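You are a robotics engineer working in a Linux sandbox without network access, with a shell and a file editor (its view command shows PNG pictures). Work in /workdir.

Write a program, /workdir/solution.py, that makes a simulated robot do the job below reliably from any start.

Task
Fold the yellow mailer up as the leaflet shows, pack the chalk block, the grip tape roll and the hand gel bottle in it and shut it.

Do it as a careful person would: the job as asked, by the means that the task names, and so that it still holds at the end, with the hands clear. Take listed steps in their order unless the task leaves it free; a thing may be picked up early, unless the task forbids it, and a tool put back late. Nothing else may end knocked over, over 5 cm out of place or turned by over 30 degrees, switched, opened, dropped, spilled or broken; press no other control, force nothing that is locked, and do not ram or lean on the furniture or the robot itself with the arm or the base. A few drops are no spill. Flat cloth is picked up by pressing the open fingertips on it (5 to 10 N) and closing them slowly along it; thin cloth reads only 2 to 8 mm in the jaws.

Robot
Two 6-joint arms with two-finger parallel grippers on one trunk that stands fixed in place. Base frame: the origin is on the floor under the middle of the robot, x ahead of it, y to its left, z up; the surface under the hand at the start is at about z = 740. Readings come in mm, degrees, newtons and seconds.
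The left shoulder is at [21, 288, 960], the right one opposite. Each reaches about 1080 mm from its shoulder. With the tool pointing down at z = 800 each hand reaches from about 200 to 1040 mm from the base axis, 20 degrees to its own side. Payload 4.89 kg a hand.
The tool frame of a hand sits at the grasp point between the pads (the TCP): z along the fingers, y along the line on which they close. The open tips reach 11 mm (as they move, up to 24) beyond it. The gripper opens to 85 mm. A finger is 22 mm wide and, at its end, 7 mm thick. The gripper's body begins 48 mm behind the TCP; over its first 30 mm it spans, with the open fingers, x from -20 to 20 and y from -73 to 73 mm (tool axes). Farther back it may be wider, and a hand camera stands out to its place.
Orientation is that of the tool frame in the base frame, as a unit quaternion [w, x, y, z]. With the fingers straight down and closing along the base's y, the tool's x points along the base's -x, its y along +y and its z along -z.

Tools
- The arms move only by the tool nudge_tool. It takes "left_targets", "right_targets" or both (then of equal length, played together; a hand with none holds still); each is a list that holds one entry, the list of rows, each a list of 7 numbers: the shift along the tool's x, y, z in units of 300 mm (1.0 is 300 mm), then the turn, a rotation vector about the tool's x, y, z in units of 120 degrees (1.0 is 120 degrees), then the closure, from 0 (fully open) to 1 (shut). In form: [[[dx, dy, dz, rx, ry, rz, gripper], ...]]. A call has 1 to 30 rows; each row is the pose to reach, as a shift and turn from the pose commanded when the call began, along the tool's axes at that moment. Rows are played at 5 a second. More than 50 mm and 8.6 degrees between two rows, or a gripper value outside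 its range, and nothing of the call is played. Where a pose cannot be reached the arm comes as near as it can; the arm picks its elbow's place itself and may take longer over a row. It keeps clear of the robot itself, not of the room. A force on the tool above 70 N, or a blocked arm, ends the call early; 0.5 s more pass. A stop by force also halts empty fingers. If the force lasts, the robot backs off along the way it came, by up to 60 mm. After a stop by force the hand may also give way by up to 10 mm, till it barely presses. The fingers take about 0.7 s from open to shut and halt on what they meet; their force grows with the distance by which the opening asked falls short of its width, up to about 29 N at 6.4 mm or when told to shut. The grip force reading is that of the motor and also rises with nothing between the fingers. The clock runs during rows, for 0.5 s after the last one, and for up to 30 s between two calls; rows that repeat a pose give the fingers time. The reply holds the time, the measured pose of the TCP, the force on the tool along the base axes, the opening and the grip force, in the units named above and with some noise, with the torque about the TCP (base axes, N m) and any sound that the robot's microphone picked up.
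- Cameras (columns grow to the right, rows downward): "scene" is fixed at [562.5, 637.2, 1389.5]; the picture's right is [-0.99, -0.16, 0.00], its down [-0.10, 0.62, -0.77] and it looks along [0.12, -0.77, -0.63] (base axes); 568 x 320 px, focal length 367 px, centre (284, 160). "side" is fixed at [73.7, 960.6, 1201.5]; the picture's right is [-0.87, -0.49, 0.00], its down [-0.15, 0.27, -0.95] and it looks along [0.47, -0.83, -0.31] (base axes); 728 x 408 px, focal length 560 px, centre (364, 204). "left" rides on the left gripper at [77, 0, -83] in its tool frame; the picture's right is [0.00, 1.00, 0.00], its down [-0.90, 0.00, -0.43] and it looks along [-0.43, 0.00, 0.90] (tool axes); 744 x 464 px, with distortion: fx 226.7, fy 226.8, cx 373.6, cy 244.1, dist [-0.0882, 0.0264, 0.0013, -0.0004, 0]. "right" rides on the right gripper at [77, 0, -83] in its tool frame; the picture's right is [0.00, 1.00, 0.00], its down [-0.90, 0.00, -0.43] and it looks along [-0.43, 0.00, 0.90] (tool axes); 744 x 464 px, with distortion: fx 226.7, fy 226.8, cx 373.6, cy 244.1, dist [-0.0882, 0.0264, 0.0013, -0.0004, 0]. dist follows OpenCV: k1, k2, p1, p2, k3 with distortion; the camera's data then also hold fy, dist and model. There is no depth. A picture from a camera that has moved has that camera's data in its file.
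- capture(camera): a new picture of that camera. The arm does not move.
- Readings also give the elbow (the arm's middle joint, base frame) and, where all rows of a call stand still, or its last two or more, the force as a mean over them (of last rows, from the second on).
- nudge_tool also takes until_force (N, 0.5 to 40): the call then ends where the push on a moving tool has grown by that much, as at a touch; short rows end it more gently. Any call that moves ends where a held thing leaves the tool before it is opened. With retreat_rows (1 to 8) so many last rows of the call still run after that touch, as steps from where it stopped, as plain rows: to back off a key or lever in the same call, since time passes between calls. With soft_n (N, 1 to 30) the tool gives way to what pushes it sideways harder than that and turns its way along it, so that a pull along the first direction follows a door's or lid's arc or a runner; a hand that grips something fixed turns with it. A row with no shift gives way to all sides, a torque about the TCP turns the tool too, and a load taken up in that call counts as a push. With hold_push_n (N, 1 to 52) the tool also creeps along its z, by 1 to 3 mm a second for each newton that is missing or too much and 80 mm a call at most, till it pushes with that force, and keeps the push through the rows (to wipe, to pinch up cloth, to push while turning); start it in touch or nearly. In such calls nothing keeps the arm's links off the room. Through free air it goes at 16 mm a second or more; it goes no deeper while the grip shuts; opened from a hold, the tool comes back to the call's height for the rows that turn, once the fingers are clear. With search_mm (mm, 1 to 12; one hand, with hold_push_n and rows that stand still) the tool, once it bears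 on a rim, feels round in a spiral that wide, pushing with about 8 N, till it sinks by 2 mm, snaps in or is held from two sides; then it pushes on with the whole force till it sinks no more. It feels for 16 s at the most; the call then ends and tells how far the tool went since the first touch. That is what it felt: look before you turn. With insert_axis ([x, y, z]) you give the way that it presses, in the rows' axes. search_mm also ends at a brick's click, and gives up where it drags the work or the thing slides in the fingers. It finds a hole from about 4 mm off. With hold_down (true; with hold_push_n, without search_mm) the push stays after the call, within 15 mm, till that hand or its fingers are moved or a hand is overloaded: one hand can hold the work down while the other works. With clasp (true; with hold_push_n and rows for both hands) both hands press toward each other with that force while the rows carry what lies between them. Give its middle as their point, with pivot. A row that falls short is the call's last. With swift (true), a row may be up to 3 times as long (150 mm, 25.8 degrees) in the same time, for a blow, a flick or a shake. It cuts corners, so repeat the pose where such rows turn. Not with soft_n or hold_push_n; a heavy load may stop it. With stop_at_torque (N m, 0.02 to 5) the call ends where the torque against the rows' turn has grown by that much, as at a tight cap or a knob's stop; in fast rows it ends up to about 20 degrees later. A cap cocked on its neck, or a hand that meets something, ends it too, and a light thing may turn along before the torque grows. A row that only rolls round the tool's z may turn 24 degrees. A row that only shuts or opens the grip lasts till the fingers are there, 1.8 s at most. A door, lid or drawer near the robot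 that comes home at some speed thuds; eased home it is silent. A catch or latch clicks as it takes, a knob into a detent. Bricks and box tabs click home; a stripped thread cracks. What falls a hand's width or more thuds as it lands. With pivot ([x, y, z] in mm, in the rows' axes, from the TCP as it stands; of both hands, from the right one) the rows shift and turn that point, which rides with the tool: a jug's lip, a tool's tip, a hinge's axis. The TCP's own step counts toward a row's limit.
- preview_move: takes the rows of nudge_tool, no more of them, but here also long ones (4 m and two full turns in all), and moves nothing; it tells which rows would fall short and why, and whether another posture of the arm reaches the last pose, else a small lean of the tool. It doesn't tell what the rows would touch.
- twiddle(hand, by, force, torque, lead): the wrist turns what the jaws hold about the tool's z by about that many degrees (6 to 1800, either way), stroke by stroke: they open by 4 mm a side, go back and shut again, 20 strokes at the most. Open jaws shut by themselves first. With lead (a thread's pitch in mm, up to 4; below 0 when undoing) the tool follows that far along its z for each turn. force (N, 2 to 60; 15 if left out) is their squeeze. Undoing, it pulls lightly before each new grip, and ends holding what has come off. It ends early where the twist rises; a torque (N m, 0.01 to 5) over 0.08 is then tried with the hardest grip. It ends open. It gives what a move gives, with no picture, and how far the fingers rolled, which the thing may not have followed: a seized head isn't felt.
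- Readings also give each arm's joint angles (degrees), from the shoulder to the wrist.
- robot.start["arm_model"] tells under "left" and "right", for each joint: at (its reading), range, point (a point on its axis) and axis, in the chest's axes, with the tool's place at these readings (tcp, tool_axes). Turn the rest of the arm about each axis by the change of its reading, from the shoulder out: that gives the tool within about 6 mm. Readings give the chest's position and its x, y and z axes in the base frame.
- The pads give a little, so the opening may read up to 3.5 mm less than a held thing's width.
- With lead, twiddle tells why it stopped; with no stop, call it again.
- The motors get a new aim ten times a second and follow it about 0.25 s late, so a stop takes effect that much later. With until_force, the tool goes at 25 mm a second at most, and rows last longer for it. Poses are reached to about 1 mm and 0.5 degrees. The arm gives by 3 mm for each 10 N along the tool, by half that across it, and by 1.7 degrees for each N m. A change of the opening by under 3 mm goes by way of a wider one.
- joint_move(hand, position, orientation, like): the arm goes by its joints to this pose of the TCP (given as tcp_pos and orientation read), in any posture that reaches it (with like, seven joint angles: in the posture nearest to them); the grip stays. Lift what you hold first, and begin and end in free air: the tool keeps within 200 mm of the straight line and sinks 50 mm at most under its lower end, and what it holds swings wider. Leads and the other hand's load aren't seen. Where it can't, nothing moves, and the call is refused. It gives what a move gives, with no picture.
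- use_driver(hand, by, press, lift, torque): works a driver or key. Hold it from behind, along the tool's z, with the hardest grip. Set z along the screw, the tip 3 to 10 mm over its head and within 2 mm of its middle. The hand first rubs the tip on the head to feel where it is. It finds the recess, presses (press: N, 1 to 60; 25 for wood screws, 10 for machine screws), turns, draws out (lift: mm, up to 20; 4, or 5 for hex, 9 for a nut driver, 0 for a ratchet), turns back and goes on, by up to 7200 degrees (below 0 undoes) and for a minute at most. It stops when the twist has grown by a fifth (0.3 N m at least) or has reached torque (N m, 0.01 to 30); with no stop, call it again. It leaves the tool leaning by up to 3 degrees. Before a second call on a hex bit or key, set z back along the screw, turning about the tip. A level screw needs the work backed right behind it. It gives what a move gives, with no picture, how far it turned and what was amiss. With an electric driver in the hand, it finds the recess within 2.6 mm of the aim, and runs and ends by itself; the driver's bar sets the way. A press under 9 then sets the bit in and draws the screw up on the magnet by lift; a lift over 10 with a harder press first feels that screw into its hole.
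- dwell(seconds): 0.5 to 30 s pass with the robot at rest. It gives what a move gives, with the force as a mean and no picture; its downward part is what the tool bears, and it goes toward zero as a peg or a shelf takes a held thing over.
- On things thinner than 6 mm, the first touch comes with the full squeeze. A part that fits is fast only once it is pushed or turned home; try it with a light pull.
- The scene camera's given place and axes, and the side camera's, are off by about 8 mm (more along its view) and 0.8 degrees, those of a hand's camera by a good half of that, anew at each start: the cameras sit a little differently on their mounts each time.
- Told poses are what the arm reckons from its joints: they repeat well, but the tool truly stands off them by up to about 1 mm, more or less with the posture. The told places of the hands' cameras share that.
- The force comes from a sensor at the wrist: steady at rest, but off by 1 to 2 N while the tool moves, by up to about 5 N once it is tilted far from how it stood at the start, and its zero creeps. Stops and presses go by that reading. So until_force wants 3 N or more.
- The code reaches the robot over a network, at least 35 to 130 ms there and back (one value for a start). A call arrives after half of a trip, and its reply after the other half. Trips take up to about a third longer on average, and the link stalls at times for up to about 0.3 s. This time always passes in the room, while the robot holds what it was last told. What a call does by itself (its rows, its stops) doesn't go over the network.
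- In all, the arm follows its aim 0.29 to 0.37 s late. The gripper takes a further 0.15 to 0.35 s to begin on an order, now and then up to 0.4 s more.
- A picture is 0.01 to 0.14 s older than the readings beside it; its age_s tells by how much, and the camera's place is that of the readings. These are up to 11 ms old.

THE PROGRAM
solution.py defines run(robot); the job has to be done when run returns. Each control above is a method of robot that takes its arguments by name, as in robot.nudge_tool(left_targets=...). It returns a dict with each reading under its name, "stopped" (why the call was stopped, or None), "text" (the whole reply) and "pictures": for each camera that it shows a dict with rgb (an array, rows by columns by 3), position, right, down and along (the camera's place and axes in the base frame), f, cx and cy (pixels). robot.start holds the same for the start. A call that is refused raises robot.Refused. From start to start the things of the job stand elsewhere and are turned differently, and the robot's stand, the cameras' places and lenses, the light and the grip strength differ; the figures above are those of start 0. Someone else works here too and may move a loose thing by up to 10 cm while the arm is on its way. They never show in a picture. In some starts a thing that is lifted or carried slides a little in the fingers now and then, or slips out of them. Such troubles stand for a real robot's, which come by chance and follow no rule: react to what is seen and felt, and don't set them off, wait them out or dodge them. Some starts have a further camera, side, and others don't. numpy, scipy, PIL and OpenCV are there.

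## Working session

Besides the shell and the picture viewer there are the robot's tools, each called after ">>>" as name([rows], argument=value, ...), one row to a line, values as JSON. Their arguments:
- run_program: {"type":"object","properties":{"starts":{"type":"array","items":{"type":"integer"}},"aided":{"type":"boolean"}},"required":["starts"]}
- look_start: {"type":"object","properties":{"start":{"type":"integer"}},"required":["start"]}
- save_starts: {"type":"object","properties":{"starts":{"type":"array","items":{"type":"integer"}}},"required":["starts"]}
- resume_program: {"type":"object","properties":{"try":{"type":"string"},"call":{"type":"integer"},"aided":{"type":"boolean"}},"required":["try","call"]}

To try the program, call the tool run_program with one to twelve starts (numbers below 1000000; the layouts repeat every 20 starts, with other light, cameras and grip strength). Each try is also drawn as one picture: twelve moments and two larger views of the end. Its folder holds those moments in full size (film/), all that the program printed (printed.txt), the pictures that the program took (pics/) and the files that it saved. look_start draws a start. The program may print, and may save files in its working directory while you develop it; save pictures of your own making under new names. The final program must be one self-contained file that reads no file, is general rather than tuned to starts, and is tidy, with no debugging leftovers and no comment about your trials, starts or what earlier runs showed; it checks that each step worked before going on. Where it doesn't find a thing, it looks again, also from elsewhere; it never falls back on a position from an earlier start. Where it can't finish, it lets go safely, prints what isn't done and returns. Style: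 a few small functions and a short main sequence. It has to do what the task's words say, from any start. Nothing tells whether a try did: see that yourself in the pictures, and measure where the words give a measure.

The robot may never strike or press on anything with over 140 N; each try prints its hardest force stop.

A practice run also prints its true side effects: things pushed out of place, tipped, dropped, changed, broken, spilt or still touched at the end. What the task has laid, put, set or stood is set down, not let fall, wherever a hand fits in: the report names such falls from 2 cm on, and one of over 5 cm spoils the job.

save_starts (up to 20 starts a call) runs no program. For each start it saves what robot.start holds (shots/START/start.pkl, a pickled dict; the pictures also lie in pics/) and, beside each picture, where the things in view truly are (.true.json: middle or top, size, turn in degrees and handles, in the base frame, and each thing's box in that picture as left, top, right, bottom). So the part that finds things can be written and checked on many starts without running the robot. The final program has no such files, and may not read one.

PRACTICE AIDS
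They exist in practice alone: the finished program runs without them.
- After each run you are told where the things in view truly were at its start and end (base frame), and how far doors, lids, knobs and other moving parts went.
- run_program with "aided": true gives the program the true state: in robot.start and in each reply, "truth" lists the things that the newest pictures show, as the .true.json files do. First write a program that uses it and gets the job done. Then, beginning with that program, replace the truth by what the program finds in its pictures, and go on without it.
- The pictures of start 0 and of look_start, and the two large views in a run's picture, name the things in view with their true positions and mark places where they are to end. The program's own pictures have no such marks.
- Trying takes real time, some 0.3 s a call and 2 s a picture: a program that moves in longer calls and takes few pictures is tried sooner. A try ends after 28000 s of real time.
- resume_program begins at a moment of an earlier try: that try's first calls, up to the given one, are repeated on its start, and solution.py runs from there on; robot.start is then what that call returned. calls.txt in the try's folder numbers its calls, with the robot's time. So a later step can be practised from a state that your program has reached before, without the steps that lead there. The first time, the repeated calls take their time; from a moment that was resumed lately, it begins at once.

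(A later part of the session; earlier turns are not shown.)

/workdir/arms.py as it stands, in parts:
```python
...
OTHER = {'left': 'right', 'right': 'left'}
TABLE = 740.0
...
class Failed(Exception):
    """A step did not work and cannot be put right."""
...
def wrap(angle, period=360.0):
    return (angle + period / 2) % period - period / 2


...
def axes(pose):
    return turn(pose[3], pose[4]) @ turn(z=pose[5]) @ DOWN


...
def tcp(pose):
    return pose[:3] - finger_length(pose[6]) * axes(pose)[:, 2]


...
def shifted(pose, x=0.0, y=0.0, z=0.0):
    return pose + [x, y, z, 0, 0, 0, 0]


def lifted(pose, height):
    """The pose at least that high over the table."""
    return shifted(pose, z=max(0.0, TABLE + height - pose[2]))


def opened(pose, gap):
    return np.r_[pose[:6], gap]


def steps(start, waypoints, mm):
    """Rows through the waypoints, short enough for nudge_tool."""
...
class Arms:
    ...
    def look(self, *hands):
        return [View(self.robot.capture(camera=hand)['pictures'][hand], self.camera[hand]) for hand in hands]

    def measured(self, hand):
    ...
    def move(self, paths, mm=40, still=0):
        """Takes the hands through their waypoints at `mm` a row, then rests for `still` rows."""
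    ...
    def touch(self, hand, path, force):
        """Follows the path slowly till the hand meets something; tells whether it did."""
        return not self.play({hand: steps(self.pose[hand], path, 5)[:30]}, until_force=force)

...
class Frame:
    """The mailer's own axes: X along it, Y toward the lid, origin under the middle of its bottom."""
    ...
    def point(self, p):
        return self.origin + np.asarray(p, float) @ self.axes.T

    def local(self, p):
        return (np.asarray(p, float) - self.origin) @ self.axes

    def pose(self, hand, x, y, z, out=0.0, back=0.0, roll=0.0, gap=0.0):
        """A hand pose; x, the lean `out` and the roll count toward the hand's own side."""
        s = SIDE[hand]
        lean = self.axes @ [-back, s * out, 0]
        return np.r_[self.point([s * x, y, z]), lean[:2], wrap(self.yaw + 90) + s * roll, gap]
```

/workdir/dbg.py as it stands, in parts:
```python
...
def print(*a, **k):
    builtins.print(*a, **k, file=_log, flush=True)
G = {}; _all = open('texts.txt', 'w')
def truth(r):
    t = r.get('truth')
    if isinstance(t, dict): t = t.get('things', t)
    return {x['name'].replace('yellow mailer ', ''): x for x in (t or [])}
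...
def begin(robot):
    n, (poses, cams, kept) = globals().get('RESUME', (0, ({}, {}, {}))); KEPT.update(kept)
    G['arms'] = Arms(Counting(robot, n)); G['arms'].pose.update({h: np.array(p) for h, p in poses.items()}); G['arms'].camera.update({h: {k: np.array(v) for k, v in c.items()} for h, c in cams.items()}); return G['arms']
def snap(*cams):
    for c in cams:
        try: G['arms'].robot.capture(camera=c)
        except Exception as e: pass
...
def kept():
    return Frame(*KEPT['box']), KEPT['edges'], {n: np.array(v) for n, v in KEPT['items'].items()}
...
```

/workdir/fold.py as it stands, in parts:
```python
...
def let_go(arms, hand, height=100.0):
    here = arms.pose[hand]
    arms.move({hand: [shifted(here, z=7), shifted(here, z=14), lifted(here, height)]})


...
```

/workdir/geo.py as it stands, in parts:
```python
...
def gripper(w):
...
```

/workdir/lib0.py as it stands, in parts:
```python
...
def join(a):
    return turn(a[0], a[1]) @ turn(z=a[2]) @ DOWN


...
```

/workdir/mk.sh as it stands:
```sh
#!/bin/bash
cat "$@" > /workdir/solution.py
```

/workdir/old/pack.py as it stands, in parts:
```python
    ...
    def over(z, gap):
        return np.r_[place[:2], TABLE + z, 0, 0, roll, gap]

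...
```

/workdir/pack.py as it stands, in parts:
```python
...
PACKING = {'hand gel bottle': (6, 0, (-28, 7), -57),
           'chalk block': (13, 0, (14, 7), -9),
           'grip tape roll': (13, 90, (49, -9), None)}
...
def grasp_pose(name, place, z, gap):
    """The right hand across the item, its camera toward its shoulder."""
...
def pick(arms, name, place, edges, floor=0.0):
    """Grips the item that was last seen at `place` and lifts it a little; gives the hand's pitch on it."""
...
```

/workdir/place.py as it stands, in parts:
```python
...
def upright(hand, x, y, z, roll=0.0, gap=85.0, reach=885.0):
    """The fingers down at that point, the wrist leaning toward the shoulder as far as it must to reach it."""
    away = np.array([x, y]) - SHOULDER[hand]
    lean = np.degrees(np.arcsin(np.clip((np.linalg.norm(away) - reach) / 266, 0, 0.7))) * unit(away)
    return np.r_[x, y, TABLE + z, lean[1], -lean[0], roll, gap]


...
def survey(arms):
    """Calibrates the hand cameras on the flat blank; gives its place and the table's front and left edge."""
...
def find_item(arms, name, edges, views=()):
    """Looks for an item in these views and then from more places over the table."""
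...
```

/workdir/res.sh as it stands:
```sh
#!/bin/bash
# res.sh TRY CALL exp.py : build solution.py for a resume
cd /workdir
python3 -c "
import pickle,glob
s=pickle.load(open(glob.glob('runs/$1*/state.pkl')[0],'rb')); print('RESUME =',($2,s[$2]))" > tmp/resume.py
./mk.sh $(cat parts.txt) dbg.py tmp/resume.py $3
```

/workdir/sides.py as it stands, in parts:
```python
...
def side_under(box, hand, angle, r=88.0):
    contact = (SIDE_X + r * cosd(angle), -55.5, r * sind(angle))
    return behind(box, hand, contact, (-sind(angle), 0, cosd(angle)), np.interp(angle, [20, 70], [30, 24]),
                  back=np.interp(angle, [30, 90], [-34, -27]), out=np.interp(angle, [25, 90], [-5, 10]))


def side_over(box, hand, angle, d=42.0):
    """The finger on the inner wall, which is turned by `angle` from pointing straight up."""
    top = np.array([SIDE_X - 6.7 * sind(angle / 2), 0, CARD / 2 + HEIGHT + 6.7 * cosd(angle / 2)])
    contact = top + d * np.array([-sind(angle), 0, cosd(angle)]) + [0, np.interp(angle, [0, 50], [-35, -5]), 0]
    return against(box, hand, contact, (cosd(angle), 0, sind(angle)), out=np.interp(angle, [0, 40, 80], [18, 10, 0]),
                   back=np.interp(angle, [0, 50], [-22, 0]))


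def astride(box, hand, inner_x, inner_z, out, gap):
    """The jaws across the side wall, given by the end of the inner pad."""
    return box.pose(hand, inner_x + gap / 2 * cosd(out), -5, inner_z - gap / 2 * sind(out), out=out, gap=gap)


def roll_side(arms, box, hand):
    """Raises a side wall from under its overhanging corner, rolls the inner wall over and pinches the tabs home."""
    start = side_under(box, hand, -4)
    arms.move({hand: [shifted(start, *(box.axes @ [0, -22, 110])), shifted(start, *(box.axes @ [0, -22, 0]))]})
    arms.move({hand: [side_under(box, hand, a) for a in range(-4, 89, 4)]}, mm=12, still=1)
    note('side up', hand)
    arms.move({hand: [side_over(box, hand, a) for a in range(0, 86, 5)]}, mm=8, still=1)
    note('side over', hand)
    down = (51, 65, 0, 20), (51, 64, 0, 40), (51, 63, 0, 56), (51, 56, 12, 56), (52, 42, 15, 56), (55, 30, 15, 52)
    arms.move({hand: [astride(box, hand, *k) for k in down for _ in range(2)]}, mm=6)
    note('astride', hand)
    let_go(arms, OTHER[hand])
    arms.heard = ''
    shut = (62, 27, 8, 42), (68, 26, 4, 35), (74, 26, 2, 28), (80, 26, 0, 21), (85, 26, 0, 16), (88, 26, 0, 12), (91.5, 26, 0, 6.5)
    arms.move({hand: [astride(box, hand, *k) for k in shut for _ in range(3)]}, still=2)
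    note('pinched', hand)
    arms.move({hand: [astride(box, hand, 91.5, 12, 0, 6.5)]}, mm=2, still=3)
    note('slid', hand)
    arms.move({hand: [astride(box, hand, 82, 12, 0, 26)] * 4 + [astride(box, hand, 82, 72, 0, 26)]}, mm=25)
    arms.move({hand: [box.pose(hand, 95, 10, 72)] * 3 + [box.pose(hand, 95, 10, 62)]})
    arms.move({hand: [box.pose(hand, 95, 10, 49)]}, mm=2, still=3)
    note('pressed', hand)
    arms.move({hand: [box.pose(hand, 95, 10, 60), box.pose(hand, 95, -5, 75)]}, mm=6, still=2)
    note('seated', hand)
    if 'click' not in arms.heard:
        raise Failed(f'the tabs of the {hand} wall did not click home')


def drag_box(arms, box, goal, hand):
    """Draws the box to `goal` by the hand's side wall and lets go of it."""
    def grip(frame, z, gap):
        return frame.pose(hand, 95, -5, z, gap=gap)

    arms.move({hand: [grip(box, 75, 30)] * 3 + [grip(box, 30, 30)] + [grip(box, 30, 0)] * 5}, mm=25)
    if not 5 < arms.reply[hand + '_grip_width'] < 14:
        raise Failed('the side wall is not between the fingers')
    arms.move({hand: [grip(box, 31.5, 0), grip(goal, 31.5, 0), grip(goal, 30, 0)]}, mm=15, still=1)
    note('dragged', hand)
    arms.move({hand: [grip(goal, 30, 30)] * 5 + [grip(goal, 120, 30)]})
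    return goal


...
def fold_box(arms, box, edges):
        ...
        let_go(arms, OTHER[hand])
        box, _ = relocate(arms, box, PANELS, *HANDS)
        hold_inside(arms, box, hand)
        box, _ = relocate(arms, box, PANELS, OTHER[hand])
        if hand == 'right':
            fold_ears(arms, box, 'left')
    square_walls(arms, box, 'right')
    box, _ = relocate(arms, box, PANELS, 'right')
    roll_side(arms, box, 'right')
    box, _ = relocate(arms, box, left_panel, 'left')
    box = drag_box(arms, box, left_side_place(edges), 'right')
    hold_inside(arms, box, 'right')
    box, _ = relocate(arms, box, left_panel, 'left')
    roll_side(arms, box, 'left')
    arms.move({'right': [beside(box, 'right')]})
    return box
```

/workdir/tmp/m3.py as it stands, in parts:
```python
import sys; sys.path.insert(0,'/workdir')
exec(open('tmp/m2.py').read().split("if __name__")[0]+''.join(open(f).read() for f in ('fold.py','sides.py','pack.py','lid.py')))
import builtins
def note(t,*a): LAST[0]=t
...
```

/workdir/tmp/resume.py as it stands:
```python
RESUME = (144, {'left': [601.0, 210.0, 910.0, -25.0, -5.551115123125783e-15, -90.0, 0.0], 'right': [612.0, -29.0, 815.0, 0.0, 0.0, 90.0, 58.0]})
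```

```bash
cd /workdir && cat geo.py | head -70; grep -A14 "^#179" runs/037_start12/texts.txt | cut -c1-250; ls runs/037_start12/film
```

```text
"""offline kinematics and clearance checks"""
import numpy as np, pickle, cv2
from scipy.spatial.transform import Rotation as Rot
from scipy.spatial import cKDTree
from scipy.optimize import least_squares
S0 = pickle.load(open('/workdir/shots/0/start.pkl', 'rb'))
def rot(ax, deg): return Rot.from_rotvec(np.asarray(ax, float) * np.radians(deg)).as_matrix()
def fk(h, q):
    m = S0['arm_model'][h]; R = np.eye(3); t = np.zeros(3); pts = []; axs = []
    for i in range(7):
        p = np.array(m['point'][i]); a = np.array(m['axis'][i])
        pts.append(R @ p + t); axs.append(R @ a)
        if i == 2: continue
        Ri = rot(a / np.linalg.norm(a), q[i] - m['at'][i]); t = t + R @ (p - Ri @ p); R = R @ Ri
    o = np.array([0, 0, 960.])
    return R @ np.array(m['tcp']) + t + o, R @ np.array(m['tool_axes']).T, np.array(pts) + o, np.array(axs)
def ik(h, p, R, q0=None):
    m = S0['arm_model'][h]; q0 = np.array(m['at'] if q0 is None else q0, float); idx = [0, 1, 3, 4, 5, 6]
    def f(x):
        q = q0.copy(); q[idx] = x; pp, RR, _, _ = fk(h, q)
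        return np.r_[pp - p, 200 * Rot.from_matrix(RR.T @ R).as_rotvec()]
    lo = np.array(m['range'])[idx, 0]; hi = np.array(m['range'])[idx, 1]
    r = least_squares(f, np.clip(q0[idx], lo + .1, hi - .1), bounds=(lo, hi), xtol=1e-5, ftol=1e-5, max_nfev=40); q = q0.copy(); q[idx] = r.x
    return q, np.linalg.norm(r.fun)
def boxpts(lo, hi, d=4):
    ax = [np.linspace(a, b, max(2, int(abs(b - a) / d) + 1)) for a, b in zip(lo, hi)]
    G = np.stack(np.meshgrid(*ax, indexing='ij'), -1); m = np.ones(G.shape[:3], bool); m[1:-1, 1:-1, 1:-1] = False
    return G[m]
def linkpts(a, b, r, xw):
    a = np.array(a); b = np.array(b); out = []
    for t in np.linspace(0, 1, 12):
        c = a + (b - a) * t
        for an in np.arange(0, 360, 45):
            for x in np.linspace(-xw, xw, 5): out.append([x, c[0] + r * np.cos(np.radians(an)), c[1] + r * np.sin(np.radians(an))])
    return np.array(out)
def cyl(r, z0, z1):
    return np.array([[r * np.cos(a), r * np.sin(a), z] for a in np.linspace(0, 6.28, 28) for z in np.linspace(z0, z1, int(abs(z1 - z0) / 8) + 2)])
_c = {}
def gripper(w):
    w = round(w)
    if w in _c: return _c[w]
    y = w / 2 + 7.4; z = -77.7 + np.sqrt(57.5 ** 2 - (y - 13.2) ** 2); tip = z + 44.4
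    an = np.arctan2(37, 44) - np.arctan2(y - 13.2, z + 77.7); d = np.array([30.6 + 31.5 * np.cos(an) + 3.8 * np.sin(an), -83.7 + 31.5 * np.sin(an) - 3.8 * np.cos(an)])
    P = {}
    for s, n in ((1, '+'), (-1, '-')):
        M = np.array([1, s, 1])
        P['tip' + n] = np.vstack([boxpts((-11, w / 2, tip - 37.5), (11, w / 2 + 7, tip), 3), boxpts((-11, w / 2 + 7, tip - 40), (11, w / 2 + 12.7, tip - 4), 3)]) * M
        P['link' + n] = np.vstack([linkpts((y, z), (y + 18, z - 6.5), 6, 13.5), linkpts((y + 18, z - 6.5), d, 6, 13.5), linkpts(d, (30.6, -83.7), 7, 12), linkpts((y, z), (13.2, -77.7), 6, 19.5)]) * M
    P['body'] = np.vstack([boxpts((-20, -40, -95), (20, 40, -60), 6), boxpts((-32, -42, -115), (32, 42, -78), 6), cyl(38, -142, -110)])
    P['cam'] = np.vstack([boxpts((-16, -22, -28), (16, 22, 2), 5) @ rot([0, 1, 0], -25.5).T + [77, 0, -83], boxpts((35, -12, -135), (80, 12, -110), 6)])
    P['wrist'] = cyl(42, -295, -142)
    _c[w] = P; return P
def seg(a, b, r):
    a = np.array(a); b = np.array(b); z = (b - a) / np.linalg.norm(b - a); x = np.cross(z, [0.3, 0.5, 0.8]); x /= np.linalg.norm(x); y = np.cross(z, x)
    return np.array([a + (b - a) * t + r * (np.cos(an) * x + np.sin(an) * y) for t in np.linspace(0, 1, int(np.linalg.norm(b - a) / 15) + 2) for an in np.linspace(0, 6.28, 16)])
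def armpts(h, q):
    _, _, p, a = fk(h, q); u = p[5] - p[4]; u /= np.linalg.norm(u); v = p[6] - p[5]; v = v - (v @ a[6]) * a[6]; v /= np.linalg.norm(v)
    return {'w2': np.vstack([seg(p[5] - 55 * v, p[5] + 100 * v, 42)]), 'w1': seg(p[4] - 55 * u, p[5], 42), 'fore': seg(p[3] + 0 * u, p[4], 42)}
def mir(P): return [(-x, y) for x, y in P][::-1]
def sym(P): return list(P) + mir(P)
EAR = [(94.8, 62), (146, 62), (149, 65), (149, 96), (123, 109.5), (94.8, 111.5)]
WING = [(86.5, 116), (96, 118.5), (106, 126), (118, 141), (132, 166), (132, 205), (86.5, 221)]
PAN = {'base': (None, None, None, sym([(98.3, -59), (98.3, 59)])),
       'front': ('base', (0, -59), (-1, 0), sym([(94.8, -114), (94.8, -59)])),
       'back': ('base', (0, 59), (1, 0), sym([(94.8, 59), (94.8, 114.3)])),
       'lid': ('back', (0, 114.3), (1, 0), sym([(86.5, 114.3), (86.5, 228.8)])),
       'tuck': ('lid', (0, 228.8), (1, 0), sym([(83, 228.8), (83, 258), (77, 272), (64, 277)]))}
for n, s in (('R', 1), ('L', -1)):
    f = (lambda P: P) if s > 0 else mir
    PAN['fear' + n] = ('front', (s * 94.8, 0), (0, -s), f([(x, -y) for x, y in EAR][::-1]))
#179 nudge_tool t: 427.8
left_tcp_pos: [596.8, 268.1, 892.0]
left_orientation: [0.001, 0.0, 0.985, -0.173]
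left_wrist_force: [-1.2, -0.1, 1.7]
left_ft_torque: [0.1, -0.16, 0.06]
left_grip_width: 0.0
left_grasp_force: 31.9
left_joint angles: [-7.0, 16.1, 0.0, 112.5, 126.2, 70.2, -7.4]
left_elbow: [178.0, 426.9, 1367.9]
right_tcp_pos: [677.5, 45.2, 846.5]
right_orientation: [0.057, -0.004, 0.998, -0.001]
right_wrist_force: [0.5, -1.4, -1.7]
right_ft_torque: [0.17, 0.03, 0.0]
right_grip_width: 49.9
right_grasp_force: 26.7
00_0s.png
01_31s.png
02_50s.png
03_78s.png
04_98s.png
05_140s.png
06_172s.png
07_221s.png
08_259s.png
09_325s.png
10_387s.png
11_468s.png
```

```bash
cd /workdir && cat > tmp/c1.py <<'E'
import sys; sys.path.insert(0,'/workdir')
from geo import gripper, cKDTree
exec(''.join(open(f).read() for f in ('arms.py','see.py','place.py','fold.py','pack.py')))
box=Frame(672,60,-90.)
wing=box.point([(x,65+(z-57)*0.1,z) for x in range(80,133,4) for z in range(80,166,4)])
def clear(path):
    out=[]
    for p in steps(path[0],path[1:],8):
        P=gripper(max(p[6],50)); out.append(min((cKDTree(wing).query(tcp(p)+v@axes(p).T)[0].min().round(),k) for k,v in P.items())+(box.local(p[:3]).round().tolist(),))
    return min(out)
g=grasp_pose('chalk block',np.array([907,-31,34.]),85,50)
print(clear([g,box.pose('right',235,7,85,back=-7,gap=50)]))
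E
python3 tmp/c1.py
```

```text
(np.float64(0.0), 'link+', [171.0, 108.0, 85.0])
```

```bash
cd /workdir && python3 - <<'E'
exec(open('/dev/stdin').read()) if 0 else None
def sub(f,a,b):
    s=open(f).read(); assert s.count(a)==1,(f,a,s.count(a)); open(f,'w').write(s.replace(a,b))
s=open('sides.py').read()
a=s.index('def roll_side'); b=s.index('def drag_box')
s=s[:a]+'''def roll_side(arms, box, hand):
    """Raises a side wall from under its overhanging corner and rolls the inner wall over."""
    start = side_under(box, hand, -4)
    arms.move({hand: [shifted(start, *(box.axes @ [0, -22, 110])), shifted(start, *(box.axes @ [0, -22, 0]))]})
    arms.move({hand: [side_under(box, hand, a) for a in range(-4, 89, 4)]}, mm=12, still=1)
    note('side up', hand)
    arms.move({hand: [side_over(box, hand, a) for a in range(0, 86, 5)]}, mm=8, still=1)
    note('side over', hand)


def lock_side(arms, box, hand):
    """Pinches the inner wall against the outer one and pushes its tabs down into their slots."""
    def jaws(keys, rows):
        return {hand: [astride(box, hand, *key) for key in keys for _ in range(rows)]}

    arms.move(jaws([(51, 65, 0, 20), (51, 64, 0, 40), (51, 63, 0, 56), (51, 56, 12, 56), (52, 42, 15, 56), (55, 30, 15, 52)], 2), mm=6)
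    note('astride', hand)
    let_go(arms, OTHER[hand])
    arms.heard = ''
    arms.move(jaws([(62, 24, 8, 42), (68, 19, 4, 35)], 3))
    for z in (15, 10, 7):
        arms.move(jaws([(74, z + 1, 2, 28), (80, z, 0, 21), (85, z, 0, 16), (88, z, 0, 12), (91.5, z, 0, 6.5)], 3), still=2)
        note('pinched', hand)
        if arms.reply[hand + '_grip_width'] < 12:
            break
    arms.move(jaws([(91.5, 1, 0, 6.5)], 1), mm=2, still=3)
    note('slid', hand)
    arms.move(jaws([(80, 8, 0, 30)], 5))
    arms.move(jaws([(80, 72, 0, 30)], 1), mm=25)
    arms.move({hand: [box.pose(hand, 95, 10, 72)] * 3 + [box.pose(hand, 95, 10, 62)]})
    arms.move({hand: [box.pose(hand, 95, 10, 49)]}, mm=2, still=3)
    note('pressed', hand)
    arms.move({hand: [box.pose(hand, 95, 10, 60), box.pose(hand, 95, -5, 75)]}, mm=6, still=2)
    note('seated', hand)
    if 'click' not in arms.heard:
        raise Failed(f'the tabs of the {hand} wall did not click home')


'''+s[b:]
open('sides.py','w').write(s)
sub('sides.py',"    roll_side(arms, box, 'right')\n","    roll_side(arms, box, 'right')\n    lock_side(arms, box, 'right')\n")
sub('sides.py',"    roll_side(arms, box, 'left')\n","    roll_side(arms, box, 'left')\n    lock_side(arms, box, 'left')\n")
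E
cat > e12.py <<'E'
def run(robot):
    arms = begin(robot); box, edges, items = kept(); G['box'] = box
    try:
        lock_side(arms, box, 'right'); snap('side','left')
    except Failed as e:
        print('FAILED', e); note('failed', 'left', 'right'); snap('left', 'right', 'scene')
E
./res.sh 037_start14 115 e12.py; cat runs/037_start14/calls.txt | sed -n 112,118p
```

```text
112 244.1 s capture
113 246.7 s nudge_tool
114 252.6 s nudge_tool
115 258.1 s nudge_tool
116 263.4 s nudge_tool
117 265.1 s nudge_tool
118 270.4 s nudge_tool
```

>>> resume_program(try="037_start14", call=115, aided=true)

```text
start 14: the program ran to its end; ended at 289 s after 14 calls; force stops 0; side effects: none; picture: runs/038_start14/film.png
truly, at the start (base frame, mm): yellow mailer middle [550.0, 14.0, 741.0], turned -75.0 degrees; chalk block middle [453.0, -217.0, 755.0], turned 118.0 degrees; yellow mailer inside top [554.0, 15.0, 743.0], turned -75.0 degrees; grip tape roll middle [781.0, -125.0, 752.0], turned -128.0 degrees; hand gel bottle middle [554.0, -299.0, 751.0], turned 38.0 degrees; vinyl hand weight middle [544.0, -440.0, 764.0], turned 0.0 degrees; vinyl hand weight middle [632.0, -440.0, 761.0], turned 0.0 degrees; vinyl hand weight middle [456.0, -440.0, 761.0], turned 0.0 degrees; vinyl hand weight middle [720.0, -440.0, 764.0], turned 0.0 degrees; yellow mailer left outer wall middle [518.0, 136.0, 741.0], turned to -0.0 degrees (shut 90.0, open 0.0); yellow mailer left back ear middle [601.0, 153.0, 741.0], turned to 0.0 degrees (shut 90.0, open 0.0); yellow mailer left wall top middle [510.0, 166.0, 741.0], turned to 0.0 degrees (shut 90.0, open 0.0); thumb nut middle [588.0, -554.0, 749.0], turned -90.0 degrees; yellow mailer back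 wall middle [634.0, 37.0, 741.0], turned to -0.0 degrees (shut 90.0, open 0.0); yellow mailer left inner wall middle [502.0, 195.0, 741.0], turned to 0.0 degrees (shut 90.0, open 0.0); thumb nut middle [500.0, -554.0, 749.0], turned -90.0 degrees
truly, at the end (base frame, mm): yellow mailer middle [410.0, 77.0, 741.0], turned -89.0 degrees; chalk block middle [453.0, -217.0, 755.0], turned 118.0 degrees; yellow mailer inside top [414.0, 77.0, 743.0], turned -89.0 degrees; grip tape roll middle [781.0, -125.0, 752.0], turned -128.0 degrees; hand gel bottle middle [554.0, -299.0, 751.0], turned 38.0 degrees; yellow mailer right wall top middle [411.0, -18.0, 797.0], turned to 88.7 degrees (shut 90.0, open 0.0); yellow mailer right inner wall middle [411.0, -14.0, 770.0], turned to 90.5 degrees (shut 90.0, open 0.0); yellow mailer right outer wall middle [411.0, -21.0, 769.0], turned to 89.4 degrees (shut 90.0, open 0.0); yellow mailer right front ear middle [376.0, -18.0, 770.0], turned to 89.5 degrees (shut 90.0, open 0.0); yellow mailer right lid wing middle [477.0, -29.0, 855.0], turned to 1.0 degrees (shut 90.0, open 0.0); yellow mailer right back ear middle [446.0, -17.0, 770.0], turned to 89.5 degrees (shut 90.0, open 0.0); yellow mailer lid middle [476.0, 78.0, 854.0], turned to 0.8 degrees (shut 90.0, open 0.0); yellow mailer left lid wing middle [475.0, 185.0, 855.0], turned to -0.0 degrees (shut 90.0, open 0.0); yellow mailer left front ear middle [373.0, 176.0, 770.0], turned to 82.0 degrees (shut 90.0, open 0.0); yellow mailer front wall middle [349.0, 77.0, 769.0], turned to 85.9 degrees (shut 90.0, open 0.0); yellow mailer tuck flap middle [481.0, 78.0, 935.0], turned to 0.5 degrees (shut 90.0, open 0.0)
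truly, parts that move: yellow mailer left outer wall turns from 90 (shut) to 0 (open) degrees: -0 at the start, -0 to 0.1 on the way, 0 at the end; yellow mailer left back ear turns from 90 (shut) to 0 (open) degrees: 0 at the start, -17.6 to 142.8 on the way, 80.4 at the end; yellow mailer left wall top turns from 90 (shut) to 0 (open) degrees: 0 at the start, 0 to 0 on the way, -0 at the end; yellow mailer back wall turns from 90 (shut) to 0 (open) degrees: -0 at the start, -0.4 to 143.8 on the way, 85.7 at the end; yellow mailer left inner wall turns from 90 (shut) to 0 (open) degrees: 0 at the start, 0 to 0 on the way, -0 at the end; yellow mailer right outer wall turns from 90 (shut) to 0 (open) degrees: -0 at the start, -0.2 to 90.4 on the way, 89.4 at the end; yellow mailer right wall top turns from 90 (shut) to 0 (open) degrees: 0 at the start, 0 to 96.9 on the way, 88.7 at the end; yellow mailer right inner wall turns from 90 (shut) to 0 (open) degrees: 0 at the start, 0 to 109.1 on the way, 90.5 at the end
```

```bash
cd /workdir; ./lt $(ls runs | tail -1) 14
```

```text
#116 astride t263 | r [81 -4 24] d[0.6 0.5 0.4] F[-0.9 -0.8 1.9] g53 | bwall=85 fwall=86 riwall=32 rwtop=94 [407, 76, 741] -88.0
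 #118: stopped in row 6 (right hand): the held thing left the tool; the commanded pose is now the measured one
#120 pinched t273 | r [94 -5 16] d[-0.8 0.2 1.1] F[-1.2 -1. 2.8] g20 | bwall=86 fwall=86 lid=1 riwall=81 rwtop=85 [409, 73, 741] -89.0
#121 pinched t277 | r [95 -5 11] d[-0. 0.2 0.9] F[-1. -1.1 2.8] g9 | fwall=86 lid=1 riwall=109 rwtop=71 [410, 77, 742] -89.0
 #122: heard: click, click
#122 slid t279 | r [95 -5 9] d[-0.1 0.4 7.7] F[ 2.3 -4.8 20.6] g9 | bwall=86 fwall=86 lid=1 riwall=100 rwtop=80 [410, 78, 742] -89.0
#126 pressed t287 | r [94 10 57] d[-1. 0.4 8.4] F[ 0.3 -5.6 21.2] g0 | fwall=86 lid=1 riwall=92 rwtop=89 [410, 77, 741] -89.0
#127 seated t289 | r [95 -5 75] d[-0.3 -0.1 -0. ] F[ 0.1 -0.6 -0.2] g0 | fwall=86 lid=1 riwall=90 rwtop=89 [410, 77, 741] -89.0
```

```bash
cd /workdir && python3 - <<'E'
def sub(f,a,b):
    s=open(f).read(); assert s.count(a)==1,(f,a,s.count(a)); open(f,'w').write(s.replace(a,b))
sub('sides.py',"for z in (15, 10, 7):","for z in (11, 9, 7, 7):")
sub('sides.py',"(68, 19, 4, 35)], 3))","(68, 18, 4, 35)], 3))")
sub('sides.py',"[(74, z + 1, 2, 28)","[(74, z + 3, 2, 28)")
sub('sides.py',"jaws([(91.5, 1, 0, 6.5)], 1)","jaws([(91.5, z - 10, 0, 6.5)], 1)")
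E
cat > e13.py <<'E'
def inhand(tag, name):
    a = G['arms']; t = truth(a.reply).get(name); p = a.measured('right')
    rel = t and Frame(p[0], p[1], p[5]).local(t['centre']).round(1) - [0, 0, p[2] - TABLE]
    print('#%d t%.0f %s %s g%.1f rel' % (G['n'][0], a.reply['t'], tag, name[:5], a.reply['right_grip_width']), None if t is None else (rel.round(), round(wrap(t['yaw'] - p[5], 180))), a.reply['stopped'] or '')
def run(robot):
    arms = begin(robot)
    try:
        _, edges = survey(arms)
        views = []
        items = {name: find_item(arms, name, edges, views) for name in PACKING}
        arms.move({'left': [upright('left', 560, 330, 250)]})
        for name in PACKING:
            pick(arms, name, items[name], edges); start = arms.pose['right']; arms.look('right'); inhand('picked', name)
            high = lifted(start, 85); far = np.r_[edges[0] + 150, edges[1] - 380, TABLE + 85, 0, 0, 0, start[6]]
            for k, p in enumerate((high, far, shifted(far, y=150), far, high)):
                arms.move({'right': [p]}, mm=30, still=1); inhand('carry%d' % k, name)
                if k == 2: arms.look('right')
            arms.touch('right', [shifted(start, z=25)], 4); arms.touch('right', [shifted(start, z=-8)], 4); inhand('down', name)
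            free = opened(arms.pose['right'], 80); arms.move({'right': [free] * 4 + [lifted(free, 110)]})
    except Failed as e:
        print('FAILED', e); note('failed', 'left', 'right'); snap('left', 'right', 'scene')
E
./mk.sh $(cat parts.txt) dbg.py e13.py
```

```text
(no output)
```

>>> run_program(starts=[21,22,23,24,26,27,29,31,33,35,36,39], aided=true)

```text
start 21: the program ran to its end; ended at 92 s after 59 calls; force stops 0; side effects: none; picture: runs/039_start21/film.png
truly, at the start (base frame, mm): yellow mailer middle [758.0, 118.0, 741.0], turned -58.0 degrees; chalk block middle [922.0, -264.0, 755.0], turned -13.0 degrees; yellow mailer inside top [761.0, 120.0, 743.0], turned -58.0 degrees; grip tape roll middle [711.0, -144.0, 752.0], turned -121.0 degrees; hand gel bottle middle [921.0, -152.0, 751.0], turned -154.0 degrees; yellow mailer left wall top middle [674.0, 251.0, 741.0], turned to 0.0 degrees (shut 90.0, open 0.0); yellow mailer left outer wall middle [691.0, 225.0, 741.0], turned to -0.0 degrees (shut 90.0, open 0.0); yellow mailer left inner wall middle [658.0, 277.0, 741.0], turned to 0.0 degrees (shut 90.0, open 0.0); yellow mailer left front ear middle [621.0, 176.0, 741.0], turned to -0.0 degrees (shut 90.0, open 0.0); yellow mailer left back ear middle [766.0, 266.0, 741.0], turned to 0.0 degrees (shut 90.0, open 0.0); yellow mailer front wall middle [684.0, 73.0, 741.0], turned to 0.0 degrees (shut 90.0, open 0.0); vinyl hand weight middle [656.0, -390.0, 761.0], turned 0.0 degrees; yellow mailer back wall middle [831.0, 164.0, 741.0], turned to -0.0 degrees (shut 90.0, open 0.0); yellow mailer left lid wing middle [847.0, 301.0, 741.0], turned to 0.0 degrees (shut 90.0, open 0.0); vinyl hand weight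 middle [744.0, -390.0, 764.0], turned 0.0 degrees; yellow mailer lid middle [903.0, 209.0, 741.0], turned to -0.0 degrees (shut 90.0, open 0.0)
truly, at the end (base frame, mm): yellow mailer middle [758.0, 118.0, 741.0], turned -58.0 degrees; chalk block middle [922.0, -264.0, 755.0], turned -13.0 degrees; yellow mailer inside top [761.0, 120.0, 743.0], turned -58.0 degrees; grip tape roll middle [711.0, -144.0, 752.0], turned -120.0 degrees; hand gel bottle middle [923.0, -152.0, 751.0], turned -154.0 degrees; yellow mailer right front ear middle [749.0, -29.0, 741.0], turned to -0.0 degrees (shut 90.0, open 0.0); yellow mailer right inner wall middle [857.0, -40.0, 741.0], turned to 0.0 degrees (shut 90.0, open 0.0); yellow mailer right wall top middle [841.0, -15.0, 741.0], turned to 0.0 degrees (shut 90.0, open 0.0); yellow mailer right outer wall middle [824.0, 11.0, 741.0], turned to -0.0 degrees (shut 90.0, open 0.0); yellow mailer front wall middle [684.0, 73.0, 741.0], turned to 0.0 degrees (shut 90.0, open 0.0); vinyl hand weight middle [744.0, -390.0, 764.0], turned 0.0 degrees; vinyl hand weight middle [656.0, -390.0, 761.0], turned 0.0 degrees; yellow mailer left inner wall middle [658.0, 277.0, 741.0], turned to 0.0 degrees (shut 90.0, open 0.0); vinyl hand weight middle [832.0, -390.0, 761.0], turned 0.0 degrees; yellow mailer left wall top middle [674.0, 251.0, 741.0], turned to 0.0 degrees (shut 90.0, open 0.0); yellow mailer right back ear middle [894.0, 61.0, 741.0], turned to 0.0 degrees (shut 90.0, open 0.0)
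truly, parts that move: yellow mailer left wall top turns from 90 (shut) to 0 (open) degrees: 0 at the start, 0 to 0 on the way, 0 at the end; yellow mailer left outer wall turns from 90 (shut) to 0 (open) degrees: -0 at the start, -0 to -0 on the way, -0 at the end; yellow mailer left inner wall turns from 90 (shut) to 0 (open) degrees: 0 at the start, 0 to 0 on the way, 0 at the end; yellow mailer left front ear turns from 90 (shut) to 0 (open) degrees: -0 at the start, -0 to -0 on the way, -0 at the end; yellow mailer left back ear turns from 90 (shut) to 0 (open) degrees: 0 at the start, 0 to 0 on the way, 0 at the end; yellow mailer front wall turns from 90 (shut) to 0 (open) degrees: 0 at the start, 0 to 0 on the way, 0 at the end; yellow mailer back wall turns from 90 (shut) to 0 (open) degrees: -0 at the start, -0 to -0 on the way, -0 at the end; yellow mailer left lid wing turns from 90 (shut) to 0 (open) degrees: 0 at the start, 0 to 0 on the way, 0 at the end

start 22: the program ran to its end; ended at 101 s after 60 calls; force stops 0; side effects: none; picture: runs/039_start22/film.png
truly, at the start (base frame, mm): yellow mailer middle [547.0, 188.0, 741.0], turned -98.0 degrees; chalk block middle [816.0, -147.0, 755.0], turned 84.0 degrees; yellow mailer inside top [551.0, 187.0, 743.0], turned -98.0 degrees; grip tape roll middle [683.0, -44.0, 752.0], turned -45.0 degrees; hand gel bottle middle [630.0, -189.0, 751.0], turned -89.0 degrees; vinyl hand weight middle [506.0, -340.0, 761.0], turned 0.0 degrees; vinyl hand weight middle [594.0, -340.0, 764.0], turned 0.0 degrees; yellow mailer left outer wall middle [566.0, 313.0, 741.0], turned to -0.0 degrees (shut 90.0, open 0.0); yellow mailer left back ear middle [649.0, 295.0, 741.0],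 turned to 0.0 degrees (shut 90.0, open 0.0); yellow mailer left wall top middle [570.0, 343.0, 741.0], turned to 0.0 degrees (shut 90.0, open 0.0); vinyl hand weight middle [682.0, -340.0, 761.0], turned 0.0 degrees; yellow mailer back wall middle [633.0, 175.0, 741.0], turned to -0.0 degrees (shut 90.0, open 0.0); yellow mailer left front ear middle [481.0, 320.0, 741.0], turned to -0.0 degrees (shut 90.0, open 0.0); yellow mailer left inner wall middle [574.0, 373.0, 741.0], turned to 0.0 degrees (shut 90.0, open 0.0); yellow mailer front wall middle [462.0, 200.0, 741.0], turned to 0.0 degrees (shut 90.0, open 0.0); thumb nut middle [550.0, -454.0, 749.0], turned -90.0 degrees
truly, at the end (base frame, mm): yellow mailer middle [547.0, 188.0, 741.0], turned -98.0 degrees; chalk block middle [813.0, -146.0, 755.0], turned 83.0 degrees; yellow mailer inside top [551.0, 187.0, 743.0], turned -98.0 degrees; grip tape roll middle [687.0, -49.0, 752.0], turned -45.0 degrees; hand gel bottle middle [628.0, -189.0, 751.0], turned -89.0 degrees; yellow mailer right lid wing middle [703.0, 57.0, 741.0], turned to 0.0 degrees (shut 90.0, open 0.0); yellow mailer right back ear middle [614.0, 56.0, 741.0], turned to 0.0 degrees (shut 90.0, open 0.0); yellow mailer right inner wall middle [520.0, 3.0, 741.0], turned to 0.0 degrees (shut 90.0, open 0.0); yellow mailer right wall top middle [525.0, 33.0, 741.0], turned to 0.0 degrees (shut 90.0, open 0.0); yellow mailer right outer wall middle [529.0, 63.0, 741.0], turned to -0.0 degrees (shut 90.0, open 0.0); yellow mailer lid middle [717.0, 163.0, 741.0], turned to -0.0 degrees (shut 90.0, open 0.0); yellow mailer back wall middle [633.0, 175.0, 741.0], turned to -0.0 degrees (shut 90.0, open 0.0); yellow mailer tuck flap middle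 [797.0, 151.0, 741.0], turned to -0.0 degrees (shut 90.0, open 0.0); yellow mailer left wall top middle [570.0, 343.0, 741.0], turned to 0.0 degrees (shut 90.0, open 0.0); yellow mailer left outer wall middle [566.0, 313.0, 741.0], turned to -0.0 degrees (shut 90.0, open 0.0); yellow mailer left inner wall middle [574.0, 373.0, 741.0], turned to 0.0 degrees (shut 90.0, open 0.0)
truly, parts that move: yellow mailer left outer wall turns from 90 (shut) to 0 (open) degrees: -0 at the start, -0 to -0 on the way, -0 at the end; yellow mailer left back ear turns from 90 (shut) to 0 (open) degrees: 0 at the start, 0 to 0 on the way, 0 at the end; yellow mailer left wall top turns from 90 (shut) to 0 (open) degrees: 0 at the start, 0 to 0 on the way, 0 at the end; yellow mailer back wall turns from 90 (shut) to 0 (open) degrees: -0 at the start, -0 to -0 on the way, -0 at the end; yellow mailer left front ear turns from 90 (shut) to 0 (open) degrees: -0 at the start, -0 to -0 on the way, -0 at the end; yellow mailer left inner wall turns from 90 (shut) to 0 (open) degrees: 0 at the start, 0 to 0 on the way, 0 at the end; yellow mailer front wall turns from 90 (shut) to 0 (open) degrees: 0 at the start, 0 to 0 on the way, 0 at the end; yellow mailer right back ear turns from 90 (shut) to 0 (open) degrees: 0 at the start, 0 to 0 on the way, 0 at the end

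start 23: the program ran to its end; ended at 104 s after 59 calls; force stops 0; side effects: none; picture: runs/039_start23/film.png
truly, at the start (base frame, mm): yellow mailer middle [790.0, 155.0, 741.0], turned 63.0 degrees; chalk block middle [579.0, -207.0, 755.0], turned 131.0 degrees; yellow mailer inside top [786.0, 157.0, 743.0], turned 63.0 degrees; grip tape roll middle [814.0, -116.0, 752.0], turned -34.0 degrees; hand gel bottle middle [682.0, -106.0, 751.0], turned -77.0 degrees; yellow mailer lid middle [637.0, 233.0, 741.0], turned to -0.0 degrees (shut 90.0, open 0.0); yellow mailer back wall middle [712.0, 195.0, 741.0], turned to -0.0 degrees (shut 90.0, open 0.0); yellow mailer right lid wing middle [684.0, 329.0, 741.0], turned to 0.0 degrees (shut 90.0, open 0.0); yellow mailer tuck flap middle [564.0, 270.0, 741.0], turned to -0.0 degrees (shut 90.0, open 0.0); yellow mailer right back ear middle [768.0, 302.0, 741.0], turned to 0.0 degrees (shut 90.0, open 0.0); yellow mailer left lid wing middle [587.0, 138.0, 741.0], turned to 0.0 degrees (shut 90.0, open 0.0); yellow mailer left back ear middle [659.0, 86.0, 741.0], turned to 0.0 degrees (shut 90.0, open 0.0); vinyl hand weight middle [644.0, -340.0, 764.0], turned 0.0 degrees; yellow mailer right outer wall middle [847.0, 268.0, 741.0], turned to -0.0 degrees (shut 90.0, open 0.0); vinyl hand weight middle [556.0, -340.0, 761.0], turned 0.0 degrees; yellow mailer right wall top middle [861.0, 295.0, 741.0], turned to 0.0 degrees (shut 90.0, open 0.0)
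truly, at the end (base frame, mm): yellow mailer middle [790.0, 155.0, 741.0], turned 63.0 degrees; chalk block middle [579.0, -207.0, 755.0], turned 131.0 degrees; yellow mailer inside top [786.0, 157.0, 743.0], turned 63.0 degrees; grip tape roll middle [814.0, -117.0, 752.0], turned -35.0 degrees; hand gel bottle middle [681.0, -106.0, 751.0], turned -77.0 degrees; yellow mailer left front ear middle [811.0, 9.0, 741.0], turned to -0.0 degrees (shut 90.0, open 0.0); yellow mailer left inner wall middle [705.0, -11.0, 741.0], turned to 0.0 degrees (shut 90.0, open 0.0); yellow mailer left wall top middle [719.0, 16.0, 741.0], turned to 0.0 degrees (shut 90.0, open 0.0); yellow mailer left outer wall middle [733.0, 43.0, 741.0], turned to -0.0 degrees (shut 90.0, open 0.0); vinyl hand weight middle [820.0, -340.0, 764.0], turned 0.0 degrees; vinyl hand weight middle [732.0, -340.0, 761.0], turned 0.0 degrees; yellow mailer tuck flap middle [564.0, 270.0, 741.0], turned to -0.0 degrees (shut 90.0, open 0.0); yellow mailer front wall middle [866.0, 116.0, 741.0], turned to 0.0 degrees (shut 90.0, open 0.0); yellow mailer left back ear middle [659.0, 86.0, 741.0], turned to 0.0 degrees (shut 90.0, open 0.0); yellow mailer lid middle [637.0, 233.0, 741.0], turned to -0.0 degrees (shut 90.0, open 0.0); yellow mailer right lid wing middle [684.0, 329.0, 741.0], turned to 0.0 degrees (shut 90.0, open 0.0)
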